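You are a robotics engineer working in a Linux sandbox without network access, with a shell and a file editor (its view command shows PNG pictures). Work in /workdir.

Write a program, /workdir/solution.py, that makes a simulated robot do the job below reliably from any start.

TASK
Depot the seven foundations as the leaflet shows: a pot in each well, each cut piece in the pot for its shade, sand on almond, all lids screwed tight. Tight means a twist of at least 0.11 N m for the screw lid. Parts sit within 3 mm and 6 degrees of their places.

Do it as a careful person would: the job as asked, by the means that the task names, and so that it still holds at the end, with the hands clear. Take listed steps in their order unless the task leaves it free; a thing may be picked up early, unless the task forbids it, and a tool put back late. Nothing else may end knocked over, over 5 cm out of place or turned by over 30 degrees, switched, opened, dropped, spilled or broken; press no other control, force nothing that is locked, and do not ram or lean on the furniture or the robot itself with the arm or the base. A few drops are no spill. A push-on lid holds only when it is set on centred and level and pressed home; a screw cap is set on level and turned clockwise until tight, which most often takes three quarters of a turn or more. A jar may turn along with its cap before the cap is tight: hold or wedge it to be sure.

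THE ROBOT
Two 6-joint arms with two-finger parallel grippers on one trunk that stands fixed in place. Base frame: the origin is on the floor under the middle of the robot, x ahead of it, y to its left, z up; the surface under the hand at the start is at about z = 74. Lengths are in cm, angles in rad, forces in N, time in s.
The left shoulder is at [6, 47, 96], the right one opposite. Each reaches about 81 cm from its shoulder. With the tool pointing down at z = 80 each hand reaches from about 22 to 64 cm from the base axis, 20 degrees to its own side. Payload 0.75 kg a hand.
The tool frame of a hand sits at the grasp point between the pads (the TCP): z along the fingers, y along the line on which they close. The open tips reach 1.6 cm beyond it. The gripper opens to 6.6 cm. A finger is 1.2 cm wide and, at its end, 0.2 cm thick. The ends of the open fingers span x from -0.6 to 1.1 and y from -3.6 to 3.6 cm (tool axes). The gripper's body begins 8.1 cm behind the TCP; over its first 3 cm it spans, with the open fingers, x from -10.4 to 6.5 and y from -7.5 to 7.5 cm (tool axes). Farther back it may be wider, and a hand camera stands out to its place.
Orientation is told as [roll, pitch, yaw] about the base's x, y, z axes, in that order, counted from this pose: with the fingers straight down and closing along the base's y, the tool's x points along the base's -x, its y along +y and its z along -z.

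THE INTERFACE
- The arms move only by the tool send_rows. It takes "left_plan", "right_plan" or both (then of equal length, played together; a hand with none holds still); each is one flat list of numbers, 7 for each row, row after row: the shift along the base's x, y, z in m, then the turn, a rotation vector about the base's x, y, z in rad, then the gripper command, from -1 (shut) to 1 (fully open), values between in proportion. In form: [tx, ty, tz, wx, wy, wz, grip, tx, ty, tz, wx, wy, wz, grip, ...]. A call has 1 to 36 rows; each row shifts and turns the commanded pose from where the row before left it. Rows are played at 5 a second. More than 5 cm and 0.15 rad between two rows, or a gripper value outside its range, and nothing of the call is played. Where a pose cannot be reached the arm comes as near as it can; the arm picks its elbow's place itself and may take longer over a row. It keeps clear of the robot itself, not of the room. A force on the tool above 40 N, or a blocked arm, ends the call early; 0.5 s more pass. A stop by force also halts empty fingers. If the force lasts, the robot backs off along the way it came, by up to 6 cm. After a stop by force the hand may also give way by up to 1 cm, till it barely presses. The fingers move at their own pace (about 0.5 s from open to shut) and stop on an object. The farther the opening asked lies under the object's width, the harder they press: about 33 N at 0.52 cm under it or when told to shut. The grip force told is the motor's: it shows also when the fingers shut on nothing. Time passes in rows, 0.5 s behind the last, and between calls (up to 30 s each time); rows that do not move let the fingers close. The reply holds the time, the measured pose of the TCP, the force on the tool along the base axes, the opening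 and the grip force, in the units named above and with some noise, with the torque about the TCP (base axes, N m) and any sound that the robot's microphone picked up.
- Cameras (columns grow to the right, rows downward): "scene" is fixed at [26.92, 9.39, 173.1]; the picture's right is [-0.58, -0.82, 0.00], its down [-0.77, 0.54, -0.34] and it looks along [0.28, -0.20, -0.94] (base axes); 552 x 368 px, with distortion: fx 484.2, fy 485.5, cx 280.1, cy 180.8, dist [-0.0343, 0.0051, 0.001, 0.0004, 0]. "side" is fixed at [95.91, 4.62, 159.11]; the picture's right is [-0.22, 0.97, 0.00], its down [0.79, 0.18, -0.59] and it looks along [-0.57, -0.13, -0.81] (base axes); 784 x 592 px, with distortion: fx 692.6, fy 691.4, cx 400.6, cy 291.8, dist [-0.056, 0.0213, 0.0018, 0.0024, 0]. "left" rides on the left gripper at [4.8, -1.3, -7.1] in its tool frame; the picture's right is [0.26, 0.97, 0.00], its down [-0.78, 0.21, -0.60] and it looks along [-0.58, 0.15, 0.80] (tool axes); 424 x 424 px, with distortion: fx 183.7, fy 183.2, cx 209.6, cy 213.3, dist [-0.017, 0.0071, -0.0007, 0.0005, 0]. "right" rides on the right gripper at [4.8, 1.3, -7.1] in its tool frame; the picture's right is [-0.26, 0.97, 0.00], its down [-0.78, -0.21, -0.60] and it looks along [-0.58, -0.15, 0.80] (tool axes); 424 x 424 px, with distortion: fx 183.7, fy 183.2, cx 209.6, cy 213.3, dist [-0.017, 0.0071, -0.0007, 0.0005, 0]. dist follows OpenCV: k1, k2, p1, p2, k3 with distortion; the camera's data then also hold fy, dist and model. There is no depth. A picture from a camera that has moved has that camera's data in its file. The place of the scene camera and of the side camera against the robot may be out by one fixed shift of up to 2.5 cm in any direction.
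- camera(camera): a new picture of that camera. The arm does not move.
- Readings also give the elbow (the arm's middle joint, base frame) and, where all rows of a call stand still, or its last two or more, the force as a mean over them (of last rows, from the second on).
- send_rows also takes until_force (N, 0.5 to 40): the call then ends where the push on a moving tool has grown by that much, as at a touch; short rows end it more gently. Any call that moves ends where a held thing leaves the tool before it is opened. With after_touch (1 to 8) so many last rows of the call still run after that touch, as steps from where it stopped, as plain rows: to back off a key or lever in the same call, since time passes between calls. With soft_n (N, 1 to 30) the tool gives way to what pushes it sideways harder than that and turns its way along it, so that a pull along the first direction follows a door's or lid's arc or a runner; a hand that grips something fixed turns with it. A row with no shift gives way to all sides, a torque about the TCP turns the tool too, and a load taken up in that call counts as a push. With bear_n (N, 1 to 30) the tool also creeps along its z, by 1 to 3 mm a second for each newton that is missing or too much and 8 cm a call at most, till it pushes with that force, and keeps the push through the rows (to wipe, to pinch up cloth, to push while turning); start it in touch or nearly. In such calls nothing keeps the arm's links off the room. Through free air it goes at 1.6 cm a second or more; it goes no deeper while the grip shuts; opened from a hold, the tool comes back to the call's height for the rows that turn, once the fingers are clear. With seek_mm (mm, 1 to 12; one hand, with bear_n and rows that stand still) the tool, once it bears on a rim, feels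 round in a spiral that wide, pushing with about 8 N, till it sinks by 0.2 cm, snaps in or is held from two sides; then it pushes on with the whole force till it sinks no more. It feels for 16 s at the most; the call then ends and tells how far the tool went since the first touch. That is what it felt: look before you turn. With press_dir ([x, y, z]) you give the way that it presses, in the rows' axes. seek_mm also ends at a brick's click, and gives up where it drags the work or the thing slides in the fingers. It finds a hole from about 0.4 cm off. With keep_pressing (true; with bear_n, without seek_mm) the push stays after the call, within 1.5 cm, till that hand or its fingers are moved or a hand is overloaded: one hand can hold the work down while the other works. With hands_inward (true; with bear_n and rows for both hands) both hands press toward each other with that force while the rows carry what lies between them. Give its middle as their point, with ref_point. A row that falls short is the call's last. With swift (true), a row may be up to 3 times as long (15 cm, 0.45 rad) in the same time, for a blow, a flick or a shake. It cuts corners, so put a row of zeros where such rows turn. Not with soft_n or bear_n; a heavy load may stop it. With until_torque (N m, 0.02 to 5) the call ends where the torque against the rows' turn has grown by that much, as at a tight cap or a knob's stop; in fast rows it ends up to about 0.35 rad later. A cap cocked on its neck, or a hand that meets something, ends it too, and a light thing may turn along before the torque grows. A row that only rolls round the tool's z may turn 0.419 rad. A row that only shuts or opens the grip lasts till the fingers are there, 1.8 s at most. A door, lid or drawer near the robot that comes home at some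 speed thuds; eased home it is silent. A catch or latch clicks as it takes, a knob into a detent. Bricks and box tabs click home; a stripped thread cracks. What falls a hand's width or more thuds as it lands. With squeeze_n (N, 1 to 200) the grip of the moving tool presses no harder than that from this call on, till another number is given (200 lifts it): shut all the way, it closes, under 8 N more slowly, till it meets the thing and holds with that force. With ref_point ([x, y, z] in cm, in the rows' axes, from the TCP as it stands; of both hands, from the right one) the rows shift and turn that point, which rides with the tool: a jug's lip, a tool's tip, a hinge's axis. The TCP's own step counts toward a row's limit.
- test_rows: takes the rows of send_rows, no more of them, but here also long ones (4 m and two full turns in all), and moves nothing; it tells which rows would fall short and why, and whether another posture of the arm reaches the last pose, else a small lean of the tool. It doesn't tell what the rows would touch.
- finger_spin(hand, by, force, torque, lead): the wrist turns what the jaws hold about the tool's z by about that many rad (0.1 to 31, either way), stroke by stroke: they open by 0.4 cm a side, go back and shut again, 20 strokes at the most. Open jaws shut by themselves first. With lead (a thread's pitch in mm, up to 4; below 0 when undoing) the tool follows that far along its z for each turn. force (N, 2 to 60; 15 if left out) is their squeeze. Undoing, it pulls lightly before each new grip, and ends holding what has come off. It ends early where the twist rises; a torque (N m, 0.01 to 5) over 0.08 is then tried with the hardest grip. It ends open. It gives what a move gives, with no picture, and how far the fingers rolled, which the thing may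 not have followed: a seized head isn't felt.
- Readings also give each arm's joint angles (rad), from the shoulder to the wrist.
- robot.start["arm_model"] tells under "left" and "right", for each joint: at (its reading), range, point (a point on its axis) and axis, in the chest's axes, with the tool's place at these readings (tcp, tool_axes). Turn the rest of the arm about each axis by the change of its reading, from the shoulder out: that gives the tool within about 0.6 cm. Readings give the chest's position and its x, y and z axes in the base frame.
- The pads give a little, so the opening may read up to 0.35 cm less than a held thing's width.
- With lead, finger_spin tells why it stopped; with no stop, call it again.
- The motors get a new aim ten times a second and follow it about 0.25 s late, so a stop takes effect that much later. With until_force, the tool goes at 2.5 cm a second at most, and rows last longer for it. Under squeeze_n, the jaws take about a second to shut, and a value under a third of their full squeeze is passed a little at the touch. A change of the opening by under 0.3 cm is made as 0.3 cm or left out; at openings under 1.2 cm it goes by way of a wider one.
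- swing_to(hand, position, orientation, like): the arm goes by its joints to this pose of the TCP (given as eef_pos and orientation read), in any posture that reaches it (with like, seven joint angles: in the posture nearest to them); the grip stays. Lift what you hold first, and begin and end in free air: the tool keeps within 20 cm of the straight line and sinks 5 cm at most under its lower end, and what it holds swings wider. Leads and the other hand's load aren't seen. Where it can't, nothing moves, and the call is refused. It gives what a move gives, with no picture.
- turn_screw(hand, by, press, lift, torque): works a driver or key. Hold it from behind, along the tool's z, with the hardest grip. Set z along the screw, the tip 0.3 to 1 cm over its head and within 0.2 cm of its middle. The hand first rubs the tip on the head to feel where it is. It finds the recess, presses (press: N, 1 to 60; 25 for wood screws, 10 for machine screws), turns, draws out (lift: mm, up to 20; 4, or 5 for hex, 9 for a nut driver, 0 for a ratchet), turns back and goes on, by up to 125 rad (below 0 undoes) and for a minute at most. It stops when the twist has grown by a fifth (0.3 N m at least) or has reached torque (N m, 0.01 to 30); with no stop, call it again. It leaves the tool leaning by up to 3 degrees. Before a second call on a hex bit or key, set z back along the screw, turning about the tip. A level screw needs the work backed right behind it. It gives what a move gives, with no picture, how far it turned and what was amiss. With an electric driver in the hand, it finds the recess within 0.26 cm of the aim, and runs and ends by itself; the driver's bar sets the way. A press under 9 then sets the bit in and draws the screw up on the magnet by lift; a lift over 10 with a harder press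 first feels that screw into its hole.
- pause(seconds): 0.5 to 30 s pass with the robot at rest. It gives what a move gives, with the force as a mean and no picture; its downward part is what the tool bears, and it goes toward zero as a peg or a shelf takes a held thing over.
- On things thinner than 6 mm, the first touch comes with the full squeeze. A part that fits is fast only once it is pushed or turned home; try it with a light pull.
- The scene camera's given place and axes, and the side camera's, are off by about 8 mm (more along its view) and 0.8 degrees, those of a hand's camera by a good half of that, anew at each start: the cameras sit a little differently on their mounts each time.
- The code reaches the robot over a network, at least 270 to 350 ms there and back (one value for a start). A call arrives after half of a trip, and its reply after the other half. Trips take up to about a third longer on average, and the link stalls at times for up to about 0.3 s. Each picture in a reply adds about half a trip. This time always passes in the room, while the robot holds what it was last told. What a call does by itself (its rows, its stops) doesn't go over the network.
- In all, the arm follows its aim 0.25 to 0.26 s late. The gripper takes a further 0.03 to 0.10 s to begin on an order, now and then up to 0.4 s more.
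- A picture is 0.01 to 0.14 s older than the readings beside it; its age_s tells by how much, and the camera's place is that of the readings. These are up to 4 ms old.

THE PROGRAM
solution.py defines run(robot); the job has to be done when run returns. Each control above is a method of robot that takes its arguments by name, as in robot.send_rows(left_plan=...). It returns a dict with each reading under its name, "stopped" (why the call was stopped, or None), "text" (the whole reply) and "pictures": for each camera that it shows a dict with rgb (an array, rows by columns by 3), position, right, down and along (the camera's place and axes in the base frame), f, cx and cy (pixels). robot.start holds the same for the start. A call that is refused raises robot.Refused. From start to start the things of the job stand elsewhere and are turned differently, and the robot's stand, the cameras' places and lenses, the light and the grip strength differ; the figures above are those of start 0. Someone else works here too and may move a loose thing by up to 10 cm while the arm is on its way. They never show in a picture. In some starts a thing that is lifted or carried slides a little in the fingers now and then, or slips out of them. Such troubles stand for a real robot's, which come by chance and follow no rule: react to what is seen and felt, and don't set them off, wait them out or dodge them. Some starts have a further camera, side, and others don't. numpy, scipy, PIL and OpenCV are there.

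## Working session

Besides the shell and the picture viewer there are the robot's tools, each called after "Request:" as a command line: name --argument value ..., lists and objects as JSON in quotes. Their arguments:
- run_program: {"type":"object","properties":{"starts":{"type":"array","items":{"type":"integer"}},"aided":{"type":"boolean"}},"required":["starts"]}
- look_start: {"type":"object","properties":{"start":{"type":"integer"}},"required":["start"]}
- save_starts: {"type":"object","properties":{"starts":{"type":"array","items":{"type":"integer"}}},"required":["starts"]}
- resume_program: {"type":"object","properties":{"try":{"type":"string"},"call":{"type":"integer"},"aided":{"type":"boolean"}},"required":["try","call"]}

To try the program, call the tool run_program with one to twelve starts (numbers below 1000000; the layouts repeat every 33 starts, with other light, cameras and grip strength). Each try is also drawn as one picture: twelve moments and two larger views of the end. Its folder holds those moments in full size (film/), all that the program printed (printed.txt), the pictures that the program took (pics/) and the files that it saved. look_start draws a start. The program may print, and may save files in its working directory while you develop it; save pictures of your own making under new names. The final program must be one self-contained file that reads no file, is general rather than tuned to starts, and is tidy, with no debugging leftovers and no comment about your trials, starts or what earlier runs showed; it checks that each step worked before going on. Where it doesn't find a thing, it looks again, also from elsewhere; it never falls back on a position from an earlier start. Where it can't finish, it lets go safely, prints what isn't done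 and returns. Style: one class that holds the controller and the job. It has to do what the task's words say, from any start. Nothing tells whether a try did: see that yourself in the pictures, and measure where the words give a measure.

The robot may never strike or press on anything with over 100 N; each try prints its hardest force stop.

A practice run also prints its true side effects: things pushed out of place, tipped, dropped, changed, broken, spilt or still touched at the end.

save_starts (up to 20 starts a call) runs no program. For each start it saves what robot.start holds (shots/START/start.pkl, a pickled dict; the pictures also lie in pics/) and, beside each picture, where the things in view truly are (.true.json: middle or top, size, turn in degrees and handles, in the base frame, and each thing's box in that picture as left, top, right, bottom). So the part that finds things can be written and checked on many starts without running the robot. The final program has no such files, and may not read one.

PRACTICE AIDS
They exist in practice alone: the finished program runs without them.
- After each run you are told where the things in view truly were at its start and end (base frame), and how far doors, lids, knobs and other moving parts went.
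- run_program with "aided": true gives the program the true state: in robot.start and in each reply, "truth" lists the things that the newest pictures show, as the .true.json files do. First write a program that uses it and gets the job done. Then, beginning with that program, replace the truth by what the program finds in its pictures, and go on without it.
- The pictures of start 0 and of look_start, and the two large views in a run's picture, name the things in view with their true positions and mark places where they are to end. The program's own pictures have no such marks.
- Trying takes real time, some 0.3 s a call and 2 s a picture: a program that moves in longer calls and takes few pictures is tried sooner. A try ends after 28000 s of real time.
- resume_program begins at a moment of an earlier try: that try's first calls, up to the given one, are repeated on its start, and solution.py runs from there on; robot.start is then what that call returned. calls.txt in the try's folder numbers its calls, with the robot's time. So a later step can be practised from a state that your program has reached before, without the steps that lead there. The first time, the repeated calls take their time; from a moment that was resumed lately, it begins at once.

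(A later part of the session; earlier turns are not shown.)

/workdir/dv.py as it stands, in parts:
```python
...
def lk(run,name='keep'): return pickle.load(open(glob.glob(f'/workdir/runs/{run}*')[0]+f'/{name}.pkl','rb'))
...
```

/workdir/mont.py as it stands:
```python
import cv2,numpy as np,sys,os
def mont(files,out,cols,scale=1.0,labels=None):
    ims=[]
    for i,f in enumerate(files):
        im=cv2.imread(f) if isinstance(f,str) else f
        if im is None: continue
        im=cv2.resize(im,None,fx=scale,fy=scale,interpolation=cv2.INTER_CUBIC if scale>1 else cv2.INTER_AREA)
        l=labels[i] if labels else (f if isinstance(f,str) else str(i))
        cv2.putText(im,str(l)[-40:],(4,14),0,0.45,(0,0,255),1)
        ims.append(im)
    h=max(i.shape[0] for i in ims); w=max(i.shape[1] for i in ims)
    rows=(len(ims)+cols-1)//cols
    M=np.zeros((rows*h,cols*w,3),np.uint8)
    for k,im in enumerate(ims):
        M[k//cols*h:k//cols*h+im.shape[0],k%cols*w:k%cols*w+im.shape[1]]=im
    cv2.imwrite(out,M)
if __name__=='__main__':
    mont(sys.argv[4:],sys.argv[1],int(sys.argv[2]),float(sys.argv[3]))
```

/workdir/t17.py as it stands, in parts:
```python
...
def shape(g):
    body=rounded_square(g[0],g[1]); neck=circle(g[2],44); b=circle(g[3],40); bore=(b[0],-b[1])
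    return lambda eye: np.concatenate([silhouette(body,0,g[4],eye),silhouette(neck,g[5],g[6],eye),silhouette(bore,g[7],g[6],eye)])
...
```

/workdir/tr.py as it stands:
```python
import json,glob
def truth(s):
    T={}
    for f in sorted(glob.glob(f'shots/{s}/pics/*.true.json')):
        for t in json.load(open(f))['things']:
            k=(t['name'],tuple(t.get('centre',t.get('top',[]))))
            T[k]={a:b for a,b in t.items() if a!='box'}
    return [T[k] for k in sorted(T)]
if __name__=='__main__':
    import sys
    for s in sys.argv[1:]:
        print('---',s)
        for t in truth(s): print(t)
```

View /workdir/start0/pics/000_side.png

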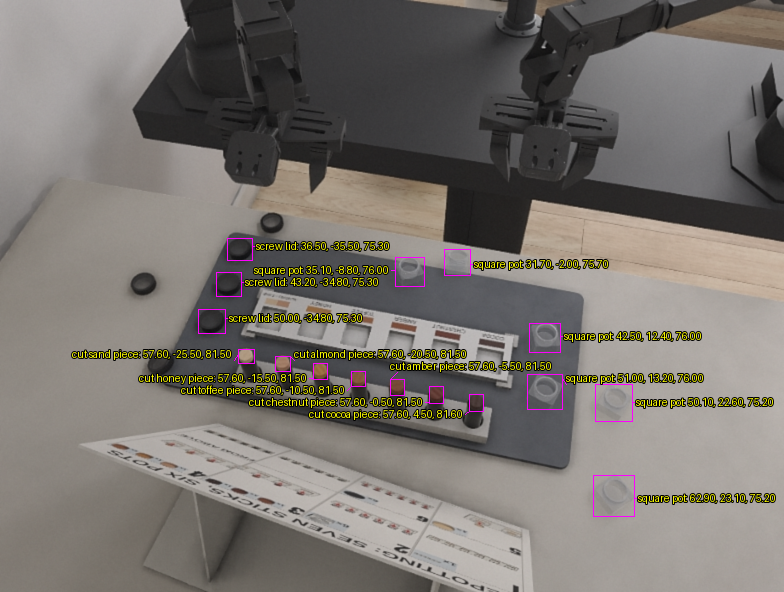

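```bash
cd /workdir && cat dv.py; cat t21.py; cat tl.py; cat t41.py; cat plot.py; cat e14.py
```

```text
import pickle,time,sys,glob
exec(open('/workdir/src/a_geo.py').read())
for _f in sorted(glob.glob('/workdir/src/[bcd]_*.py')): _src=globals().get('_src','')+open(_f).read()
exec(_src)
from mont import mont
from tr import truth
np.set_printoptions(precision=2,suppress=True,linewidth=220)
def lk(run,name='keep'): return pickle.load(open(glob.glob(f'/workdir/runs/{run}*')[0]+f'/{name}.pkl','rb'))
def fullview(v):
    if v.rgb.ndim<3: v=altered(v,rgb=cv2.imdecode(v.rgb,1)*v.balance,hidden=np.unpackbits(v.hidden).reshape(424,424))
    rgb=v.rgb.astype(np.float32); return altered(v,rgb=rgb,grey=rgb.mean(2))
def crop(v,P,half=3.0,size=420,gain=1.0,marks=()):
    uv=project(v,np.array(P,float)); w=v.focal[0]*half/((P-v.pose[:3,3])@v.pose[:3,2]); sc=size/2/w
    M=np.array([[sc,0,size/2-uv[0]*sc],[0,sc,size/2-uv[1]*sc]]); im=cv2.warpAffine(v.rgb.astype(np.float32),M,(size,size),flags=cv2.INTER_CUBIC)
    if gain!=1: im=(im-np.median(im.reshape(-1,3),0))*gain+110
    im=np.clip(im,0,255).astype(np.uint8)
    for Q,col in marks:
        for u in (project(v,Q) if Q.shape[-1]==3 else Q): cv2.circle(im,tuple((M@np.r_[u,1]).round().astype(int).tolist()),1,col,-1)
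    return im[...,::-1].copy()
def overlay(v,E,T=np.eye(4),sc=3,box=None,reach=2):
    im=cv2.resize(np.clip(v.rgb,0,255).astype(np.uint8),None,fx=sc,fy=sc,interpolation=cv2.INTER_CUBIC)
    pts,pix,nr,seen=edge_pixels(v,T,E); off,ok=find_steps(v.grey,pix,nr,reach,3)
    for u,n,o,k in zip(pix,nr,off,ok):
        a=tuple(((u+.5)*sc-.5).round().astype(int).tolist())
        cv2.circle(im,a,1,(0,255,0) if k else (255,0,0),-1)
        if k: cv2.line(im,a,tuple(((u+n*o*6+.5)*sc-.5).round().astype(int).tolist()),(255,0,255),1)
    if box: im=im[box[1]*sc:box[3]*sc,box[0]*sc:box[2]*sc]
    return im[...,::-1].copy()
NAMES=['cocoa','chestnut','amber','toffee','honey','almond','sand']
def survey(s,run='012'):
    K=pickle.load(open(f'/workdir/runs/{run}_start{s}/keep.pkl','rb')); T=K['truth']
    org=np.mean([np.array(t['centre'])-(9.6,STICK_Y[NAMES.index(t['name'].split()[1])],0) for t in T if 'cut' in t['name']],0)*(1,1,0)
    for t in T: t['p']=np.array(t.get('centre',t.get('top')))-org
    K['org']=org; K['views']=[fullview(v) for v in K['left']+K['right']]
    return K
from dv import *
o=[]; L=[]
KD={'pot':POT,'lid':LID,'piece':PIECE}
sel=sys.argv[2].split(',') if len(sys.argv)>2 and sys.argv[2] else None
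rng=[int(a) for a in sys.argv[3].split(':')] if len(sys.argv)>3 and sys.argv[3] else (0,1e9)
size=int(sys.argv[4]) if len(sys.argv)>4 else 260
for run in sys.argv[1].split(','):
  for label,v,kn,T,n in lk(run)['notes']:
    if not rng[0]<=n<=rng[1] or (sel and not all(s in (label,kn) for s in sel)): continue
    v=fullview(v); L.append(f'{run[-2:]} {label} {n}')
    if T is None or len(sys.argv)>5: o.append(cv2.resize(np.clip(v.rgb,0,255).astype(np.uint8)[...,::-1],(size,size),interpolation=cv2.INTER_AREA)); continue
    k=KD[kn]; E=k.edges(carry(inv(T),v.pose[:3,3]))
    o.append(crop(v,middle_of(k,T),3.4 if kn!='piece' else 2.6,size,1.2,[(carry(T,E[::3,:3]),(255,0,0))]))
mont(o,'v/a.png',1600//size,labels=L)
from dv import *
Lg=lk(sys.argv[1],'log'); a,b=int(sys.argv[2]),int(sys.argv[3]); off=int(sys.argv[4]) if len(sys.argv)>4 else 0
for i,(name,kw,r) in enumerate(Lg,1+off):
    if a<=i<=b:
        if name=='camera': print(i,'camera'); continue
        arm='left' if 'left_plan' in kw or kw.get('hand')=='left' else 'right'; P=np.array(kw.get(arm+'_plan',[0]*7)).reshape(-1,7)
        print(i,arm[0],len(P),(P[:,:3].sum(0)*100).round(2),'g',P[-1,6].round(2),'t',r['time_s'],r[arm+'_eef_pos'],r[arm+'_orientation'],'F',r[arm+'_ft_force'],'M',r[arm+'_moment'],r[arm+'_gripper_width'],r[arm+'_grip_force'],r['stopped'] or '')
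from dv import *
# piece offsets (mm, tilt) relative to well centre, at each picture where it changes
for run in sys.argv[1:]:
    K=lk(run); T0=K['truth']
    org=np.mean([np.array(t['centre'])-(9.6,STICK_Y[NAMES.index(t['name'].split()[1])],0) for t in T0 if 'cut' in t['name']],0)*(1,1,0)
    print('##',run,org)
    last={}; H={n:[] for n in NAMES}
    for label,v,kn,T,n in K['notes']:
        tr=v.truth; tr=tr['things'] if isinstance(tr,dict) else tr
        for t in tr or []:
            if 'cut' not in t['name']: continue
            nm=t['name'].split()[1]; i=NAMES.index(nm); p=np.array(t['centre'])-org-(0,WELL_Y[min(i,5)],0)
            if norm(p[:2])>3 or p[2]>77.4: continue
            s=f"({p[0]*10:.0f},{p[1]*10:.0f},{p[2]:.1f},{t['tilt']:.0f})"
            if last.get(nm)!=s: H[nm].append(f"{n}{label[0]}{(kn or ' ')[0]}{s}")
            last[nm]=s
    for nm in NAMES: print(nm[:4],' '.join(H[nm]))
import numpy as np, cv2
COL=[(0,0,220),(0,160,0),(220,0,0),(0,160,200),(200,0,200),(160,160,0)]
def panel(Y,X=None,w=780,h=300,title='',line=True):
    Y=np.array(Y,float); Y=Y[:,None] if Y.ndim==1 else Y; X=np.arange(len(Y)) if X is None else np.array(X,float)
    im=np.full((h,w,3),255,np.uint8); lo,hi=np.nanmin(Y),np.nanmax(Y); hi+=1e-9
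    px=lambda x:int(50+(x-X.min())/(np.ptp(X)+1e-9)*(w-60)); py=lambda y:int(h-20-(y-lo)/(hi-lo)*(h-35))
    for y in np.linspace(lo,hi,5): cv2.line(im,(50,py(y)),(w,py(y)),(225,)*3); cv2.putText(im,f'{y:.2f}',(0,py(y)+4),0,.4,(0,0,0))
    for x in np.linspace(X.min(),X.max(),7): cv2.putText(im,f'{x:.3g}',(px(x)-10,h-4),0,.4,(0,0,0))
    for k in range(Y.shape[1]):
        P=[(px(x),py(y)) for x,y in zip(X,Y[:,k]) if np.isfinite(y)]
        for p in P: cv2.circle(im,p,2,COL[k%6],-1)
        if line: cv2.polylines(im,[np.array(P)],False,COL[k%6])
    cv2.putText(im,title,(60,12),0,.45,(0,0,0)); return im
def save(panels,cols=2,f='/workdir/v/a.png'):
    panels=panels+[np.full_like(panels[0],255)]*(-len(panels)%cols)
    cv2.imwrite(f,np.vstack([np.hstack(panels[i:i+cols]) for i in range(0,len(panels),cols)]))


TAIL = 200
def tr(d, well):
    T = d.robot.truth; T = T['things'] if isinstance(T, dict) else T
    o = np.array([48, -5.5 + well.pose[1, 3], 76]); out = []
    for t in T:
        p = np.array(t.get('centre', t.get('top'))) - o
        if norm(p[:2]) < 3.5 and t['name'].split()[1] != 'xx': out.append(f"{t['name'].split()[1][:3]}({p[0]*10:.0f} {p[1]*10:.0f} {p[2]*10:.0f}) {t['yaw']:.0f}/{t['tilt']}")
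    return ' '.join(out)

def show(d, arm, well, label, ref):
    d.robot.camera(camera=arm.name)
    tw = twist_between(ref, d.tool(arm) @ arm.hold)
    print(f'{label:8}', (tw[:3] * 10).round(1), (tw[3:5] * 1000).round(), 'Fz', arm.reply[arm.name + '_ft_force'][2], arm.width, tr(d, well))

def hover(d, arm, well, goal):
    rim = shifted(well.pose, POT_HEIGHT * Z)
    d.bring(arm, goal, 1.9)
    for height in (1.0, 0.5):
        view = hide(d.check_hold(arm), [hull_of(LID, d.held_pose(arm))], 2)
        well.pot.pose = d.find_neck(view, well.pot.pose, 0.03).pose
        top = pose((*well.pot.pose[:2, 3], rim[2, 3]), goal[:3, :3])
        d.move(arm, shifted(top, height * Z) @ inv(arm.hold), step=0.7, hold=2)
    return top

def main(robot, keep):
    d = restore(robot)
    lids = sorted(d.of_kind(LID), key=lambda t: t.pose[1, 3])
    trials = [(0, 0, 0.1), (0, 0, 0.2), (0.05, 0, 0.1), (0, 0.05, 0.1), (-0.08, 0, 0.1), (0, -0.08, 0.1), (0.1, 0, 0.1), (0, 0.1, 0.1), (0, 0, 0.3), (-0.12, 0, 0.1), (0, -0.12, 0.1), (0.15, 0, 0.1), (0, 0.15, 0.1), (-0.2, 0, 0.1)]
    for well, lid in zip(d.wells[::-1], [lids[0], lids[2], lids[3], lids[4]]):
        if not trials: break
        rim = shifted(well.pose, POT_HEIGHT * Z)
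        plan = d.best_plan(lid, lid.pose, shifted(rim, -LID_START * Z), [well.pot, *well.pieces]); arm = plan.arm
        d.pick(plan)
        while trials:
            off = np.array(trials.pop(0))
            top = hover(d, arm, well, plan.goal)
            n = robot.n
            ok = d.settle(arm, shifted(top, off) @ inv(arm.hold), 0.03, 0.07, 0.015, 14)
            print('TRIAL', off, ok, robot.n - n)
            show(d, arm, well, 'hover', top)
            arm.held = None; tool = d.tool(arm)
            d.play(arm, [], width=LID.width + 0.15, hold=1, free=False); show(d, arm, well, 'open', top)
            d.play(arm, [], width=LID.width + 0.8, hold=1, free=False)
            d.move(arm, shifted(d.tool(arm), 2 * Z), hold=2)
            fit = d.find_lid(arm, shifted(top, -LID_START * Z)); tw = twist_between(top, fit.pose); print('rest', round(fit.share, 2), tw, tr(d, well))
            lid.pose, lid.loose = fit.pose, False
            if fit.share < 0.6 or tw[2] > -0.2: break
            seat = pose(fit.pose[:3, 3], top[:3, :3]); grip = seat @ plan.grip
            d.move(arm, grip, hold=2); d.settle(arm, grip, 0.06, 0.1, 0.025)
            d.play(arm, [arm.q], width=0, hold=1, free=False, squeeze_n=12)
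            arm.hold = arm.grasp = inv(d.tool(arm)) @ seat; arm.hold[1, 3] -= middle_of(LID, arm.hold)[1]
            d.move(arm, seat @ pose(0.05 * Z, turn(0.5 * Z)) @ inv(arm.hold), hold=1, free=False)
            d.move(arm, seat @ pose(0.7 * Z, turn(0.5 * Z)) @ inv(arm.hold), step=0.3, hold=2, free=False); show(d, arm, well, 'lift', top)
            arm.held = lid
```

```bash
cd /workdir && awk '/checkpoint pieces/{f=1} f' runs/020_start40/out.txt | cut -c1-190 | head -120
```

```text
== checkpoint pieces 305
pick lid left 21 [-14.   -6.4  74.9] call 305
   sight 1.62 [-0.   -0.01 -0.03] 59
   grip 3.66 8.4 [-0.02 -0.05 -0.08]
   hold 1.33 [-0.   -0.01 -0.02  0.   -0.01 -0.  ] 59 [-0.05 -0.05  0.12]
   hold 1.33 [ 0.   -0.01 -0.02 -0.   -0.01  0.  ] 52 [-0.03 -0.01  0.03]
   hover [-0.02  0.03  0.02] pot [-0.03 -0.06] call 322
   down [-0.03  0.05 -0.21  0.    0.01  0.  ] [-2.3, 2.4, 3.5]
   rest 0.91 [-0.04 -0.04 -0.42 -0.01 -0.01]
== checkpoint lid16 326
   strokes left 0 1.7999999999999996 call 326
      0.6:0.02 [ 0.09  0.   -0.08  0.01] [-10.   7.   5.]
      1.2:0.05 [ 0.1  -0.02 -0.06  0.01] [-4.  5.  3.]
      1.8:0.06 [ 0.1  -0.03 -0.06  0.  ] [ 2. -1. -3.]
      2.4:0.01 [ 0.08  0.01 -0.06  0.  ] [-0. -1. -2.]
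      3.0:0.09 [ 0.09 -0.01 -0.09  0.  ] [ 8. -7. -1.]
      3.6:0.07 [ 0.08 -0.01 -0.08  0.01] [ 5. -6. -2.]
      4.2:-0.02 [ 0.04 -0.05 -0.23  0.  ] [-2.  1.  6.]
      4.8:0.02 [ 0.01 -0.02 -0.22  0.01] [-3.  4.  5.]
      5.4:0.08 [ 0.06  0.01 -0.22  0.  ] [-2.  2.  6.]
      6.0:0.08 [ 0.1   0.01 -0.23  0.01] [ 1. -0.  7.]
      6.6:0.12 [ 0.15  0.15 -0.29  0.02] [10. -8. -0.]
      7.2:0.07 [ 0.6   0.58 -0.12  0.02] [ 5. -2. -0.]
      7.8:0.13 [-0.64 -0.62  0.12 -0.  ] [-9.  5. 10.]
      8.4:0.37 [-1.47 -0.41  0.07  0.03] [-18.  11.  22.]
      STOPPED stopped in row 3 (left hand): the force on the tool passed its limit at 48 N (the readings are from after the stop); the commanded pose is now the measured one 1.91
      9.0:0.09 [-1.59  0.03  0.12  0.54] [-4.  5.  4.]
      STOPPED stopped in row 6 (left hand): the force on the tool passed its limit at 46 N (the readings are from after the stop); the commanded pose is now the measured one 0.0
      9.6:0.03 [-1.12  0.82  0.5   0.66] [ 2. -1.  4.]
      10.2:0.06 [-0.34 -0.63  1.84 -0.  ] [-3.  2.  6.]
      10.8:-0.00 [ 0.67 -0.34  2.48  0.  ] [-8.  7.  2.]
      11.4:0.55 [0.43 0.02 0.48 0.07] [-6.  4.  4.]
      12.0:0.06 [-0.33 -0.29  0.46  0.  ] [-8.  6. 11.]
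      12.6:0.08 [0.24 0.16 0.95 0.01] [-8.  6. 16.]
      13.2:0.08 [0.06 0.07 0.49 0.01] [-6.  5. 12.]
      13.8:0.04 [1.18 1.25 0.69 0.02] [7. 0. 2.]
      STOPPED stopped in row 6 (left hand): the held thing left the tool; the commanded pose is now the measured one 0.0
      14.4:-0.03 [-0.02 -0.18  0.42 -0.  ] [ 4. -4. -0.]
   screwed 0.33 0.13765859425332394 0 call 379
pick lid right 21 [  8.3 -20.6  74.7] call 379
   sight 1.12 [ 0.02 -0.28  0.11] 28
   grip 3.8 0.1 [ 0.01  0.05 -0.06]
   hold 1.45 [ 0.01 -0.    0.03  0.   -0.01 -0.  ] 13 [-0.11 -0.09  0.06]
   hold 1.61 [ 0.01 -0.01  0.03  0.   -0.01 -0.  ] 10 [-0.1  -0.11  0.04]
   hover [0.04 0.05 0.04] pot [ 0.05 -0.06] call 402
   down [ 0.17  0.18  0.42  0.01 -0.01 -0.  ] [-4.0, -5.2, 6.0]
   rest 0.26 [ 0.07 -0.15 -0.1  -0.   -0.  ]
== checkpoint lid9 406
   strokes left 9 0.8999999999999999 call 406
      0.6:0.01 [ 0.2  -0.1   0.13 -0.  ] [ 8. -8. -1.]
      1.2:0.05 [ 0.22 -0.2   0.28 -0.  ] [-8.  8.  6.]
      1.8:0.03 [ 0.27 -0.16  0.34 -0.  ] [-8.  8.  5.]
      2.4:0.02 [0.06 0.02 0.01 0.  ] [ 8. -9. -2.]
      3.0:0.01 [ 0.04  0.17 -0.34  0.  ] [-7.  8.  1.]
      3.6:0.02 [ 0.18  0.22 -0.36  0.01] [-7.  9.  0.]
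      4.2:0.00 [ 0.1  -0.07  0.27  0.  ] [ 4. -5.  0.]
      4.8:0.01 [0.17 0.02 0.22 0.  ] [-6.  6.  5.]
      5.4:0.02 [0.27 0.07 0.22 0.01] [-8.  8.  6.]
      6.0:0.01 [ 0.08 -0.09 -0.02  0.  ] [  9. -10.  -2.]
      6.6:0.02 [0.16 0.01 0.01 0.  ] [-3.  1.  4.]
      7.2:0.02 [ 0.23 -0.    0.03  0.  ] [-8.  9.  5.]
      7.8:0.11 [ 0.09  0.03 -0.17  0.01] [ 10. -11.  -4.]
      8.4:0.10 [ 0.14  0.1  -0.16  0.01] [-3.  3.  3.]
      9.0:0.11 [ 0.35  0.53 -0.26  0.01] [-5.  5.  2.]
      9.6:0.17 [-0.28  0.19 -0.26  0.01] [ 1. -2.  2.]
      10.2:0.10 [-0.    0.55 -0.29  0.01] [-13.  15.   8.]
      10.8:0.31 [ 0.44  1.32 -0.22  0.06] [-16.  18.  11.]
      11.4:0.07 [-0.    0.02  0.18 -0.  ] [-1.  1. -1.]
      12.0:0.08 [ 0.17  0.43 -0.    0.01] [-10.  12.   6.]
      12.6:0.40 [0.51 0.97 0.01 0.05] [-15.  16.   8.]
   screwed 0.93 -0.04112124645905624 1 call 471
pick lid right 9 [ -5.  -23.1  74.8] call 471
   sight 1.43 [-0.01 -0.07  0.03] 77
   grip 3.86 0.1 [ 0.03  0.02 -0.04]
   hold 1.67 [-0.   -0.    0.03 -0.   -0.02  0.  ] 51 [ 0.26 -0.08  0.07]
   hold 1.4 [ 0.   -0.    0.03 -0.   -0.03  0.  ] 75 [ 0.06  0.08 -0.09]
   hover [-0.01  0.01  0.06] pot [ 0.04 -0.05] call 492
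   down [ 0.06  0.08  0.08  0.01 -0.01  0.  ] [-1.2, -0.9, 2.4]
   rest 0.84 [ 0.03 -0.06 -0.41  0.   -0.  ]
== checkpoint lid3 496
   strokes right 15 0.8999999999999999 call 496
      0.6:-0.03 [ 0.21  0.05 -0.01 -0.  ] [8. 8. 0.]
      1.2:0.01 [ 0.19 -0.02  0.01  0.  ] [-6. -8.  3.]
      1.8:-0.01 [ 0.23 -0.02 -0.01  0.  ] [-6. -9.  2.]
      2.4:0.00 [ 0.19 -0.07 -0.04  0.01] [ 6.  6. -1.]
      3.0:0.00 [ 0.21 -0.08 -0.01 -0.  ] [-5. -7.  2.]
      3.6:0.05 [ 0.26 -0.08 -0.03 -0.  ] [ -7. -10.   2.]
      4.2:0.03 [0.21 0.01 0.03 0.  ] [10.  9. -1.]
      4.8:-0.03 [ 0.27 -0.02  0.03  0.  ] [-7. -8.  4.]
      5.4:-0.03 [ 0.26 -0.07  0.02 -0.  ] [ -8. -10.   2.]
      6.0:0.02 [ 0.16  0.02 -0.03  0.01] [12. 10. -2.]
      6.6:0.16 [ 0.14 -0.06 -0.04  0.03] [-7. -8.  3.]
      7.2:0.13 [ 0.07 -0.04 -0.11  0.02] [-2. -3.  2.]
      7.8:0.16 [ 0.11 -0.11 -0.22  0.03] [10.  7.  0.]
      8.4:0.22 [ 0.03 -0.07 -0.22  0.03] [-5. -7.  0.]
   screwed 0.74 0.024942611592123853 2 call 537
pick lid right 0 [-20.4 -24.1  73.9] call 537
   sight 1.6 [-0.09  0.14  0.16] 137
   grip 3.83 0.0 [-0.06  0.02 -0.06]
   hold 1.63 [ 0.   -0.01 -0.04 -0.   -0.03 -0.  ] 99 [ 0.14 -0.09 -0.11]
   hold 1.6 [-0.    0.   -0.05 -0.   -0.02  0.  ] 93 [ 0.01 -0.02 -0.02]
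   hover [-0.04 -0.01 -0.1 ] pot [0.05 0.01] call 550
   down [-0.01 -0.03 -0.16 -0.   -0.   -0.  ] [-1.2, 0.5, 6.9]
   rest 0.77 [ 0.04 -0.02 -0.33 -0.   -0.01]
== checkpoint lid-3 554
   strokes right 0 1.7999999999999996 call 554
      0.6:0.03 [ 0.02 -0.01 -0.15  0.01] [-1. -0.  3.]
      1.2:0.04 [ 0.05 -0.01 -0.17  0.  ] [-8. -8.  2.]
      1.8:0.00 [ 0.07 -0.05 -0.15  0.01] [ 6.  6. -3.]
      2.4:0.08 [ 0.06 -0.07 -0.19  0.01] [-7. -7.  4.]
      3.0:0.03 [ 0.08 -0.08 -0.14  0.  ] [ 5.  4. -2.]
      3.6:0.00 [ 0.1  -0.07 -0.08 -0.  ] [ 7.  5. -3.]
      4.2:0.02 [ 0.03  0.02 -0.12  0.01] [4. 3. 3.]
      4.8:-0.00 [ 0.06  0.01 -0.13  0.01] [-3. -3.  2.]
      5.4:0.04 [ 0.08 -0.03 -0.1   0.  ] [-3. -4.  2.]
      6.0:0.09 [ 0.09 -0.08 -0.09  0.01] [4. 4. 4.]
      6.6:0.18 [ 0.11 -0.13 -0.17  0.02] [11.  8. -2.]
      7.2:0.05 [-0.42  0.59 -0.04  0.02] [4. 5. 0.]
      7.8:0.22 [-0.14  0.17 -0.03  0.03] [-4. -3.  2.]
      8.4:0.11 [ 0.06  0.05 -0.05  0.02] [-4. -3.  2.]
```

```bash
cd /workdir && awk '/checkpoint pieces/{f=1} f' runs/020_start76/out.txt | cut -c1-190 | grep -v '^      [0-9]' | head -90
```

```text
== checkpoint pieces 303
pick lid left 12 [-17.2  -4.5  74.1] call 303
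   sight 1.27 [ 0.06 -0.06 -0.04] 85
   grip 3.7 0.0 [ 0.04 -0.08  0.19]
   hold 1.28 [-0.04  0.   -0.03 -0.   -0.02  0.  ] 110 [-0.03  0.02  0.  ]
   hold 1.55 [-0.04  0.01 -0.04 -0.   -0.01  0.  ] 105 [-0.01  0.02 -0.  ]
   hover [-0.01  0.02 -0.08] pot [-0.02  0.03] call 329
   down [ 0.08 -0.06 -0.2  -0.01 -0.01 -0.01] [1.9, -2.2, 5.2]
   rest 0.83 [-0.02  0.01 -0.3   0.01 -0.  ]
== checkpoint lid9 333
   strokes left 6 1.0499999999999998 call 333
   screwed 0.87 -0.0003020707341221396 2 call 403
pick lid right 9 [-18.6 -15.1  74. ] call 403
   sight 1.73 [-0.01  0.02  0.07] 134
   grip 3.78 0.2 [-0.13 -0.13 -0.01]
   hold 1.26 [-0.   -0.   -0.05 -0.   -0.01  0.  ] 65 [0.05 0.04 0.03]
   hold 1.28 [-0.    0.01 -0.06 -0.   -0.01  0.  ] 60 [-0.01  0.01 -0.02]
   hover [0.04 0.04 0.25] pot [ 0.07 -0.03] call 424
   down [-0.17 -0.1  -0.04 -0.    0.   -0.  ] [1.5, 1.4, 2.6]
   rest 0.84 [ 0.01 -0.07 -0.43 -0.   -0.01]
== checkpoint lid3 428
   strokes right 15 0.8999999999999999 call 428
   screwed 0.87 0.04543772801353896 2 call 476
pick lid right 0 [-12.  -18.4  74.8] call 476
   sight 1.29 [-0.3   0.38  0.06] 153
   grip 3.64 9.2 [0.02 0.09 0.03]
   hold 1.46 [-0.01 -0.01 -0.01 -0.   -0.02 -0.  ] 93 [-0.    0.04 -0.04]
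   hold 1.62 [-0.01 -0.01 -0.02  0.   -0.01  0.  ] 91 [ 0.01 -0.01 -0.04]
   hover [-0.1   0.07 -0.06] pot [-0.01 -0.03] call 496
   down [-0.05  0.06 -0.17  0.    0.   -0.  ] [-3.0, -2.3, 2.3]
   rest 0.86 [-0.04 -0.03 -0.37 -0.   -0.  ]
== checkpoint lid-3 500
   strokes right 0 1.7999999999999996 call 500
   screwed 0.8 0.0017087150017403019 2 call 527
pick lid right 0 [ 11.  -22.1  74.8] call 527
   sight 0.92 [ 0.02 -0.16  0.05] 91
LOST lid  [ 10.96 -21.93  79.52] call 529
search lid right
found lid [ 11.  -22.1  74.8] 0 1.44 0.73
pick lid right 0 [ 11.  -22.1  74.8] call 535
   sight 0.96 [ 0.01 -0.21  0.01] 99
LOST lid  [ 11.15 -21.84  79.67] call 537
search lid right
found lid [ 11.  -22.1  74.8] 0 1.32 0.74
pick lid right 0 [ 11.  -22.1  74.8] call 543
   sight 0.9 [ 0.15 -0.13 -0.06] 102
LOST lid  [ 11.17 -21.76  79.53] call 545
search lid right
found lid [ 11.  -22.1  74.8] 0 1.43 0.74
pick lid right 0 [ 11.  -22.1  74.8] call 551
   sight 0.97 [-0.01 -0.18 -0.01] 99
LOST lid  [ 11.03 -21.82  79.63] call 553
search lid right
found lid [ 11.  -22.1  74.8] 0 1.44 0.73
pick lid right 0 [ 11.  -22.1  74.8] call 559
   sight 0.93 [ 0.04 -0.17 -0.01] 103
LOST lid  [ 11.1  -21.8   79.66] call 561
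search lid right
found lid [ 11.  -22.1  74.8] 0 1.39 0.73
pick lid right 0 [ 11.  -22.1  74.8] call 567
   sight 0.94 [ 0.04 -0.16 -0.05] 97
LOST lid  [ 11.12 -21.83  79.58] call 569
search lid right
found lid [ 11.  -22.1  74.8] 0 1.34 0.73
pick lid right 0 [ 11.  -22.1  74.8] call 575
   sight 0.95 [ 0.08 -0.15 -0.02] 99
LOST lid  [ 11.1  -21.94  79.58] call 577
search lid right
found lid [ 11.  -22.1  74.8] 0 1.36 0.73
pick lid right 0 [ 11.  -22.1  74.8] call 583
   sight 0.91 [ 0.04 -0.12 -0.03] 97
LOST lid  [ 11.13 -21.93  79.48] call 585
search lid right
found lid [ 11.  -22.1  74.8] 0 1.32 0.72
pick lid right 0 [ 11.  -22.1  74.8] call 591
   sight 0.83 [ 0.14 -0.18 -0.03] 98
LOST lid  [ 11.34 -21.82  79.69] call 593
search lid right
found lid [ 11.  -22.1  74.8] 0 1.42 0.71
pick lid right 0 [ 11.  -22.1  74.8] call 599
   sight 0.95 [ 0.01 -0.16 -0.01] 103
LOST lid  [ 11.04 -22.04  79.75] call 601
search lid right
found lid [ 11.  -22.1  74.8] 0 1.28 0.72
[(False, 0, False, False), (True, 1, True, True), (True, 1, True, True), (True, 1, True, True), (True, 1, False, False), (True, 2, False, False)]
```

```bash
cd /workdir && ls runs/020_start40 | head -20; for f in runs/020_start40/*.json runs/020_start40/*.txt; do echo $f; wc -c $f; done; tail -c 1500 runs/020_start40/printed.txt; python - <<'E'
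from dv import *
K=lk('020_start40'); tr=K['notes'][-1][1].truth
print(type(tr)); print(tr if isinstance(tr,dict) else tr[:16])
E
```

```text
calls.txt
film
film.png
keep.pkl
log.pkl
out.txt
pics
printed.txt
solution.py
runs/020_start40/*.json
runs/020_start40/calls.txt
14802 runs/020_start40/calls.txt
runs/020_start40/out.txt
15207 runs/020_start40/out.txt
runs/020_start40/printed.txt
190 runs/020_start40/printed.txt
   screwed 0.8 0.0015722518518401785 2 call 686
[(True, 1, True, False), (True, 1, True, False), (True, 1, True, True), (True, 1, True, True), (True, 1, True, True), (True, 2, True, True)]

<class 'list'>
[{'name': 'square pot', 'centre': [45.7, 9.3, 77.7], 'size': [3.6, 3.6, 2.4], 'yaw': -52.0, 'tilt': 88, 'foot_top_z': [75.9, 79.6]}, {'name': 'square pot', 'centre': [48.3, -2.5, 76.4], 'size': [3.6, 3.6, 2.4], 'yaw': 178.0, 'tilt': 0, 'foot_top_z': [75.2, 77.6]}, {'name': 'square pot', 'centre': [48.2, -8.8, 76.4], 'size': [3.6, 3.6, 2.4], 'yaw': 89.0, 'tilt': 0, 'foot_top_z': [75.2, 77.6]}, {'name': 'square pot', 'centre': [48.3, 3.8, 76.4], 'size': [3.6, 3.6, 2.4], 'yaw': -179.0, 'tilt': 0, 'foot_top_z': [75.2, 77.6]}, {'name': 'square pot', 'centre': [48.2, -15.1, 76.4], 'size': [3.6, 3.6, 2.4], 'yaw': -92.0, 'tilt': 0, 'foot_top_z': [75.2, 77.6]}, {'name': 'square pot', 'centre': [48.1, -21.4, 76.4], 'size': [3.6, 3.6, 2.4], 'yaw': 177.0, 'tilt': 0, 'foot_top_z': [75.2, 77.6]}, {'name': 'cut cocoa piece', 'centre': [45.1, 8.9, 77.3], 'size': [1.8, 1.8, 1.0], 'yaw': 148.0, 'tilt': 88, 'foot_top_z': [76.3, 78.3]}, {'name': 'cut chestnut piece', 'centre': [48.5, 3.5, 76.2], 'size': [1.8, 1.8, 1.0], 'yaw': 168.0, 'tilt': 0, 'foot_top_z': [75.7, 76.7]}, {'name': 'cut amber piece', 'centre': [48.5, -2.2, 76.2], 'size': [1.8, 1.8, 1.0], 'yaw': -105.0, 'tilt':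 0, 'foot_top_z': [75.7, 76.7]}, {'name': 'cut toffee piece', 'centre': [48.3, -8.4, 76.2], 'size': [1.8, 1.8, 1.0], 'yaw': -92.0, 'tilt': 0, 'foot_top_z': [75.7, 76.7]}, {'name': 'cut honey piece', 'centre': [48.4, -14.9, 76.2], 'size': [1.8, 1.8, 0.9], 'yaw': -74.0, 'tilt': 0, 'foot_top_z': [75.7, 76.6]}, {'name': 'cut almond piece', 'centre': [48.4, -21.1, 76.2], 'size': [1.8, 1.8, 0.9], 'yaw': -99.0, 'tilt': 0, 'foot_top_z': [75.7, 76.6]}, {'name': 'cut sand piece', 'centre': [48.4, -21.2, 77.1], 'size': [1.8, 1.8, 0.9], 'yaw': -153.0, 'tilt': 0, 'foot_top_z': [76.6, 77.5]}, {'name': 'screw lid', 'centre': [48.3, 3.8, 77.5], 'size': [3.7, 3.7, 1.1], 'yaw': -160.0, 'tilt': 0, 'foot_top_z': [76.9, 78.0]}, {'name': 'screw lid', 'centre': [48.2, -15.1, 77.5], 'size': [3.7, 3.7, 1.1], 'yaw': -62.0, 'tilt': 0, 'foot_top_z': [76.9, 78.0]}, {'name': 'screw lid', 'centre': [48.3, -2.5, 77.5], 'size': [3.7, 3.7, 1.1], 'yaw': 26.0, 'tilt': 0, 'foot_top_z': [76.9, 78.0]}]wc: 'runs/020_start40/*.json': No such file or directory
```

```bash
cd /workdir && grep -l until_torque e*.py; grep -l finger_spin e*.py; for r in 51 55 87 94 34; do echo == $r; awk '/checkpoint pieces/{f=1} f' runs/020_start$r/out.txt | grep -E 'strokes|^      [0-9]|screwed' | awk '{ if ($1=="strokes") printf "\n%s %s %s: ", $2,$3,substr($4,1,4); else if ($1=="screwed") printf " | %s %s", $2, substr($3,1,5); else printf "%s ", $1}' ; echo; done
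```

```text
== 51

left 0 1.79: 0.6:0.02 1.2:0.03 1.8:0.06 2.4:0.02 3.0:0.05 3.6:0.03 4.2:0.04 4.8:0.01 5.4:0.02 6.0:0.10 6.6:0.21 7.2:0.15  | 0.76 -0.11
left 9 1.04: 0.5:0.02 1.0:0.02 1.6:-0.04 2.1:0.02 2.6:0.05 3.1:0.02 3.7:-0.01 4.2:0.01 4.7:-0.00 5.2:-0.00 5.8:0.02 6.3:0.15 6.8:0.18  | 0.77 0.006
right 0 1.79: 0.6:0.01 1.2:0.05 1.8:0.05 2.4:0.00 3.0:0.06 3.6:0.07 4.2:0.06 4.8:0.08 5.4:0.05 6.0:0.17 6.6:0.20  | 0.87 0.044
right 0 1.79: 0.6:0.07 1.2:0.05 1.8:-0.00 2.4:0.03 3.0:0.00 3.6:0.02 4.2:0.09 4.8:0.09 5.4:0.05 6.0:0.12 6.6:0.19 7.2:0.09 7.8:0.14 8.4:0.11 9.0:0.29 9.6:0.26  | 0.76 -0.03
== 55

right 18 0.89: 0.6:0.09 1.2:-0.03 1.8:0.00 2.4:0.04 3.0:0.02 3.6:0.00 4.2:-0.02 4.8:-0.02 5.4:0.06 6.0:0.04 6.6:0.05 7.2:0.12 7.8:0.13 8.4:0.09 9.0:0.19 9.6:0.04 10.2:0.09 10.8:0.15 11.4:0.14  | 0.89 0.077
right 0 1.79: 0.6:0.01 1.2:0.01 1.8:0.02 2.4:0.06 3.0:0.00 3.6:0.01 4.2:0.04 4.8:0.09 5.4:0.01 6.0:0.08 6.6:0.16 7.2:0.02 7.8:0.15 8.4:0.14  | 0.81 0.119
right 0 1.79: 0.6:0.02 1.2:0.01 1.8:-0.01 2.4:0.04 3.0:0.09 3.6:-0.01 4.2:-0.01 4.8:0.07 5.4:0.04 6.0:0.13 6.6:0.18  | 0.86 0.115
right 0 1.79: 0.6:0.02 1.2:0.04 1.8:-0.02 2.4:0.03 3.0:0.07 3.6:0.03 4.2:0.05 4.8:0.00 5.4:0.08 6.0:0.16 6.6:0.22  | 0.8 0.066
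right 0 1.79: 0.6:0.02 1.2:0.04 1.8:0.06 2.4:0.07 3.0:0.02 3.6:0.04 4.2:0.02 4.8:0.10 5.4:0.07 6.0:0.09 6.6:0.11 7.2:0.23 7.8:0.13  | 0.87 0.074
== 87

left 24 0.89: 0.6:0.04 1.2:-0.02 1.8:-0.00 2.4:0.06 3.0:-0.04 3.6:0.02 4.2:0.02 4.8:-0.01 5.4:0.02 6.0:0.06 6.6:0.13 7.2:0.12 7.8:0.08 8.4:0.16 9.0:0.50  | 0.9 0.082
right 9 1.19: 0.6:-0.00 1.2:-0.02 1.8:-0.02 2.4:0.01 3.0:0.01 3.6:-0.01 4.2:-0.01 4.8:-0.01 5.4:0.00 6.0:-0.03 6.6:-0.02 7.2:0.01 7.8:0.00 8.4:-0.00 9.0:-0.01 9.6:-0.02 10.2:-0.01 10.8:-0.01 11.4:-0.00 12.0:-0.04  | 0.33 -0.38
right 0 1.79: 0.6:0.06 1.2:0.03 1.8:0.08 2.4:0.09 3.0:0.06 3.6:0.03 4.2:0.07 4.8:0.09 5.4:0.01 6.0:0.08 6.6:0.13 7.2:0.12 7.8:0.27 8.4:0.24  | 0.86 -0.00
== 94

right 18 0.74: 0.5:0.02 1.0:0.05 1.5:0.04 2.0:0.00 2.5:0.03 3.0:0.02 3.5:0.02 4.0:-0.00 4.5:0.00 5.0:-0.02 5.5:0.03 6.0:0.06 6.5:0.16 7.0:0.21  | 0.74 0.007
right 0 1.79: 0.6:0.00 1.2:0.05 1.8:0.04 2.4:0.06 3.0:0.03 3.6:0.04 4.2:0.09 4.8:0.05 5.4:0.09 6.0:0.13 6.6:0.19  | 0.83 -0.02
right 0 1.79: 0.6:-0.01 1.2:0.04 1.8:0.03 2.4:0.01 3.0:0.02 3.6:0.09 4.2:0.07 4.8:0.01 5.4:0.07 6.0:0.07 6.6:0.24 7.2:0.16  | 0.84 -0.06
== 34

left 0 1.79: 0.6:0.03 1.2:0.02 1.8:0.04 2.4:0.05 3.0:0.00 3.6:0.04 4.2:0.04 4.8:0.04 5.4:0.07 6.0:0.15 6.6:0.21  | 0.73 0.021
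left 9 1.19: 0.6:0.03 1.2:-0.03 1.8:0.03 2.4:0.01 3.0:0.02 3.6:0.02 4.2:0.02 4.8:0.08 5.4:-0.03 6.0:0.07 6.6:0.10 7.2:0.20 7.8:0.22  | 0.81 0.076
right 15 0.89: 0.6:-0.02 1.2:-0.04 1.8:0.06 2.4:-0.02 3.0:0.01 3.6:0.02 4.2:0.00 4.8:-0.04 5.4:-0.00 6.0:-0.00 6.6:0.15 7.2:0.07 7.8:0.15 8.4:0.13 9.0:0.10 9.6:0.19 10.2:0.17  | 0.86 0.027
right 0 1.79: 0.6:-0.00 1.2:0.02 1.8:0.07 2.4:-0.00 3.0:0.01 3.6:0.03 4.2:0.02 4.8:0.07 5.4:0.04 6.0:0.10 6.6:0.21 7.2:0.08 7.8:0.11 8.4:0.19 9.0:0.21  | 0.9 0.085
right 0 1.79: 0.6:0.16 1.2:0.11 1.8:0.13 2.4:0.24 3.0:0.29  | 0.23 0.123
right 0 1.79: 0.6:-0.01 1.2:0.03 1.8:0.03 2.4:0.01 3.0:-0.00 3.6:-0.02 4.2:0.08 4.8:0.03 5.4:-0.01 6.0:0.03 6.6:0.29 7.2:0.23  | 0.89 -0.01
```

```bash
cd /workdir && grep -h SOUND runs/*/out.txt runs/*/printed.txt | cut -c1-200 | sed 's/SOUND [0-9]*//' | sort | uniq -c | sort -rn | head; echo; sed -n 12,40p runs/020_start62/out.txt | cut -c1-170; python t41.py 020_start40 | cut -c1-250
```

```text
found lid [  9.1 -26.8  74.7] 0 1.64 0.69
found lid [-11.5 -14.   74.8] 0 1.47 0.68
found lid [ -4.8 -24.2  74.8] 0 1.28 0.63
== checkpoint ready 35
pick pot right 0 [-15.1   0.1  74.8] call 35
   sight 1.54 [ 0.06 -0.02  0.08] 175
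LOST pot  [-15.93   0.4   79.42] call 38
search pot right
found pot [-15.1  -0.   74.8] 23 1.45 0.77
pick pot right 0 [-15.1  -0.   74.8] call 48
   sight 1.55 [0.07 0.06 0.  ] 183
LOST pot  [-16.08   0.2   79.67] call 51
search pot right
found pot [-15.1   0.   74.8] 23 1.46 0.78
pick pot right 0 [-15.1   0.   74.8] call 61
   sight 1.5 [0.09 0.06 0.02] 185
LOST pot  [-16.16   0.15  79.57] call 64
search pot right
found pot [-15.1   0.   74.8] 23 1.45 0.78
pick pot right 0 [-15.1   0.   74.8] call 74
   sight 1.46 [0.06 0.06 0.05] 188
LOST pot  [-16.51  -0.03  79.45] call 77
search pot right
found pot [-15.1  -0.   74.8] 23 1.45 0.78
pick pot right 0 [-15.1  -0.   74.8] call 87
   sight 1.44 [0.08 0.08 0.01] 185
LOST pot  [-16.56  -0.18  79.48] call 90
search pot right
found pot [-15.1   0.   74.8] 23 1.41 0.75
## 020_start40 [48.  -5.5  0. ]
coco 205pp(-2,-2,76.2,0) 326rl(-4,-2,76.2,0) 382sl(-24,-18,77.3,88)
ches 227pp(-3,-1,76.5,15) 379rl(2,-3,76.5,14) 406rl(3,-2,76.5,14) 471rl(4,-6,76.2,0) 599rl(5,-5,76.2,0) 644rl(5,-4,76.2,0)
ambe 247pp(2,1,76.2,0) 379rl(5,-0,76.2,0) 471rl(5,-1,76.2,0) 496rl(5,1,76.2,0) 537rl(4,1,76.2,0) 599rl(6,1,76.2,0) 686rl(5,1,76.2,0)
toff 261pp(-2,1,76.2,0) 379rl(1,1,76.2,0) 471rl(1,-0,76.2,0) 537rl(0,-0,76.2,0) 554rl(1,1,76.2,0) 599rl(3,2,76.2,0)
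hone 277pp(0,0,76.2,0) 379rl(2,-2,76.2,0) 471rl(3,-2,76.2,0) 537rl(2,-2,76.2,0) 599rl(3,-1,76.2,0) 617rl(5,0,76.2,0) 686rl(4,0,76.2,0)
almo 289pp(0,-1,76.2,0) 379rl(1,-2,76.2,0) 471rl(2,-2,76.2,0) 537rl(1,-2,76.2,0) 599rl(3,-1,76.2,0) 644rl(2,-1,76.2,0) 661rl(4,1,76.2,0)
sand 305pp(0,-1,77.1,0) 379rl(1,-2,77.1,0) 471rl(2,-2,77.1,0) 537rl(1,-2,77.1,0) 599rl(3,-1,77.1,0) 644rl(2,-1,77.1,0) 661rl(5,1,77.1,0) 686rl(4,1,77.1,0)
```

```bash
cd /workdir && grep -n -B3 -A3 "LOST pot\|LOST lid" runs/020_start94/out.txt | cut -c1-150 | head -30; grep -n -m2 -B6 -A12 "LOST" runs/020_start76/out.txt | cut -c1-150
```

```text
107-relay [-12.3  12.   74.8] 27.0
108-pick lid right 3 [-15.6  -5.9  74.7] call 266
109-   sight 0.68 [ 0.09 -0.18  0.01] 92
110:LOST lid  [-16.57  -5.69  79.17] call 268
111-search lid right
112-found lid [-15.5  -5.8  74.6] 20 1.4 0.65
113-relay [-12.3  12.   74.8] 27.0
114-pick lid right 3 [-15.5  -5.8  74.6] call 278
115-   sight 0.84 [-0.06 -0.41 -0.01] 106
116:LOST lid  [-16.37  -5.57  78.87] call 280
117-search lid right
118-found lid [-15.5  -5.8  74.7] 21 1.4 0.65
119-relay [-12.3  12.   74.8] 27.0
120-pick lid right 3 [-15.5  -5.8  74.7] call 290
121-   sight 0.91 [-0.3  -0.33 -0.13] 96
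122:LOST lid  [-16.55  -5.72  78.9 ] call 292
123-search lid right
124-found lid [-15.5  -5.8  74.7] 20 1.37 0.65
125-relay [-12.3  12.   74.8] 27.0
126-pick lid right 3 [-15.5  -5.8  74.7] call 302
127-   sight 0.83 [-0.12 -0.41 -0.04] 100
128:LOST lid  [-16.35  -5.65  78.96] call 304
129-search lid right
130-found lid [-15.5  -5.8  74.7] 20 1.45 0.66
131-relay [-12.3  12.   74.8] 27.0
132-pick lid right 3 [-15.5  -5.8  74.7] call 314
133-   sight 0.82 [-0.38 -0.18 -0.16] 97
134:LOST lid  [-16.52  -5.75  78.8 ] call 316
135-search lid right
136-found lid [-15.5  -5.8  74.7] 21 1.4 0.65
15-== checkpoint ready 35
16-pick pot right 0 [-12.7   1.3  74.9] call 35
17-   sight 1.56 [-0.    0.01 -0.07] 124
18-   grip 3.79 0.0 [-0.   -0.12  0.01]
19-   hold 1.44 [-0.05 -0.01  0.02  0.   -0.    0.  ] 70 [-0.02 -0.01  0.04]
20-      STOPPED stopped in row 17 (right hand): the held thing left the tool; the commanded pose is now the measured one 1.54
21:LOST pot held [ -0.59 -15.03  81.46] call 42
22-search pot right
23-search pot right
24-search pot right
25-search pot right
26-search pot left
27-search pot left
28-search pot left
29-pick pot right 0 [-16.2  10.4  74.5] call 97
30-   sight 1.53 [0.06 0.03 0.05] 117
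31-   grip 3.84 0.1 [0.01 0.09 0.03]
32-   hold 1.48 [-0.04 -0.01 -0.05 -0.   -0.   -0.  ] 75 [-0.04  0.04  0.05]
33-   inserted [ 0.07 -0.04 -0.09  0.   -0.01 -0.  ]
--
198-      6.0:0.10 [0.08 0.13 0.19 0.01] [-3. -3.  7.]
199-      6.6:0.19 [0.24 0.03 0.22 0.02] [11. 10. -1.]
200-      7.2:0.18 [ 0.14 -0.05  0.23  0.01] [8. 8. 1.]
201-   screwed 0.8 0.0017087150017403019 2 call 527
202-pick lid right 0 [ 11.  -22.1  74.8] call 527
203-   sight 0.92 [ 0.02 -0.16  0.05] 91
204:LOST lid  [ 10.96 -21.93  79.52] call 529
205-search lid right
206-found lid [ 11.  -22.1  74.8] 0 1.44 0.73
207-pick lid right 0 [ 11.  -22.1  74.8] call 535
208-   sight 0.96 [ 0.01 -0.21  0.01] 99
209-LOST lid  [ 11.15 -21.84  79.67] call 537
210-search lid right
211-found lid [ 11.  -22.1  74.8] 0 1.32 0.74
212-pick lid right 0 [ 11.  -22.1  74.8] call 543
213-   sight 0.9 [ 0.15 -0.13 -0.06] 102
214-LOST lid  [ 11.17 -21.76  79.53] call 545
215-search lid right
216-found lid [ 11.  -22.1  74.8] 0 1.43 0.74
```

```bash
cd /workdir && python tl.py 020_start62 36 41 | cut -c1-220; python t21.py 020_start76 sight,lid 527:537 260; cp v/a.png v/b1.png; python t21.py 020_start94 sight,lid 266:292 260; cp v/a.png v/b2.png; python t21.py 020_start40 piece 205:230 260; cp v/a.png v/b3.png; python - <<'E'
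import cv2,numpy as np
ims=[cv2.imread(f'/workdir/v/b{i}.png') for i in (1,2,3)]
w=max(i.shape[1] for i in ims)
cv2.imwrite('/workdir/v/a.png',np.vstack([np.pad(i,((0,0),(0,w-i.shape[1]),(0,0))) for i in ims]))
E
```

```text
36 r 14 [-13.39  13.06  -4.95] g 0.97 t 82.4 [27.21, -5.26, 81.05] [-0.375, -0.151, 1.134] F [-2.7, -5.8, 1.1] M [0.18, -0.03, 0.1] 6.61 0.1 
37 camera
38 r 5 [ 0.12 -0.52 -4.08] g 0.52 t 84.1 [27.34, -5.24, 79.16] [-0.365, -0.175, 1.119] F [1.3, 1.7, 3.5] M [-0.14, 0.1, -0.14] 5.01 0.1 
39 r 1 [0. 0. 0.] g 0.76 t 85.1 [27.39, -5.34, 79.03] [-0.367, -0.176, 1.119] F [0.2, 3.4, 2.7] M [-0.15, 0.14, -0.2] 5.8 0.0 
40 r 7 [0.11 0.54 6.93] g 0.76 t 87.3 [27.35, -5.41, 84.39] [-0.37, -0.161, 1.117] F [0.7, -0.7, -4.4] M [0.16, -0.04, 0.12] 5.8 0.0 
41 r 9 [-2.94 -5.7   6.09] g 1.0 t 89.9 [24.48, -10.54, 90.95] [-0.002, 0.025, 1.063] F [1.7, 3.1, -2.7] M [0.14, -0.13, 0.05] 6.61 0.0 
```

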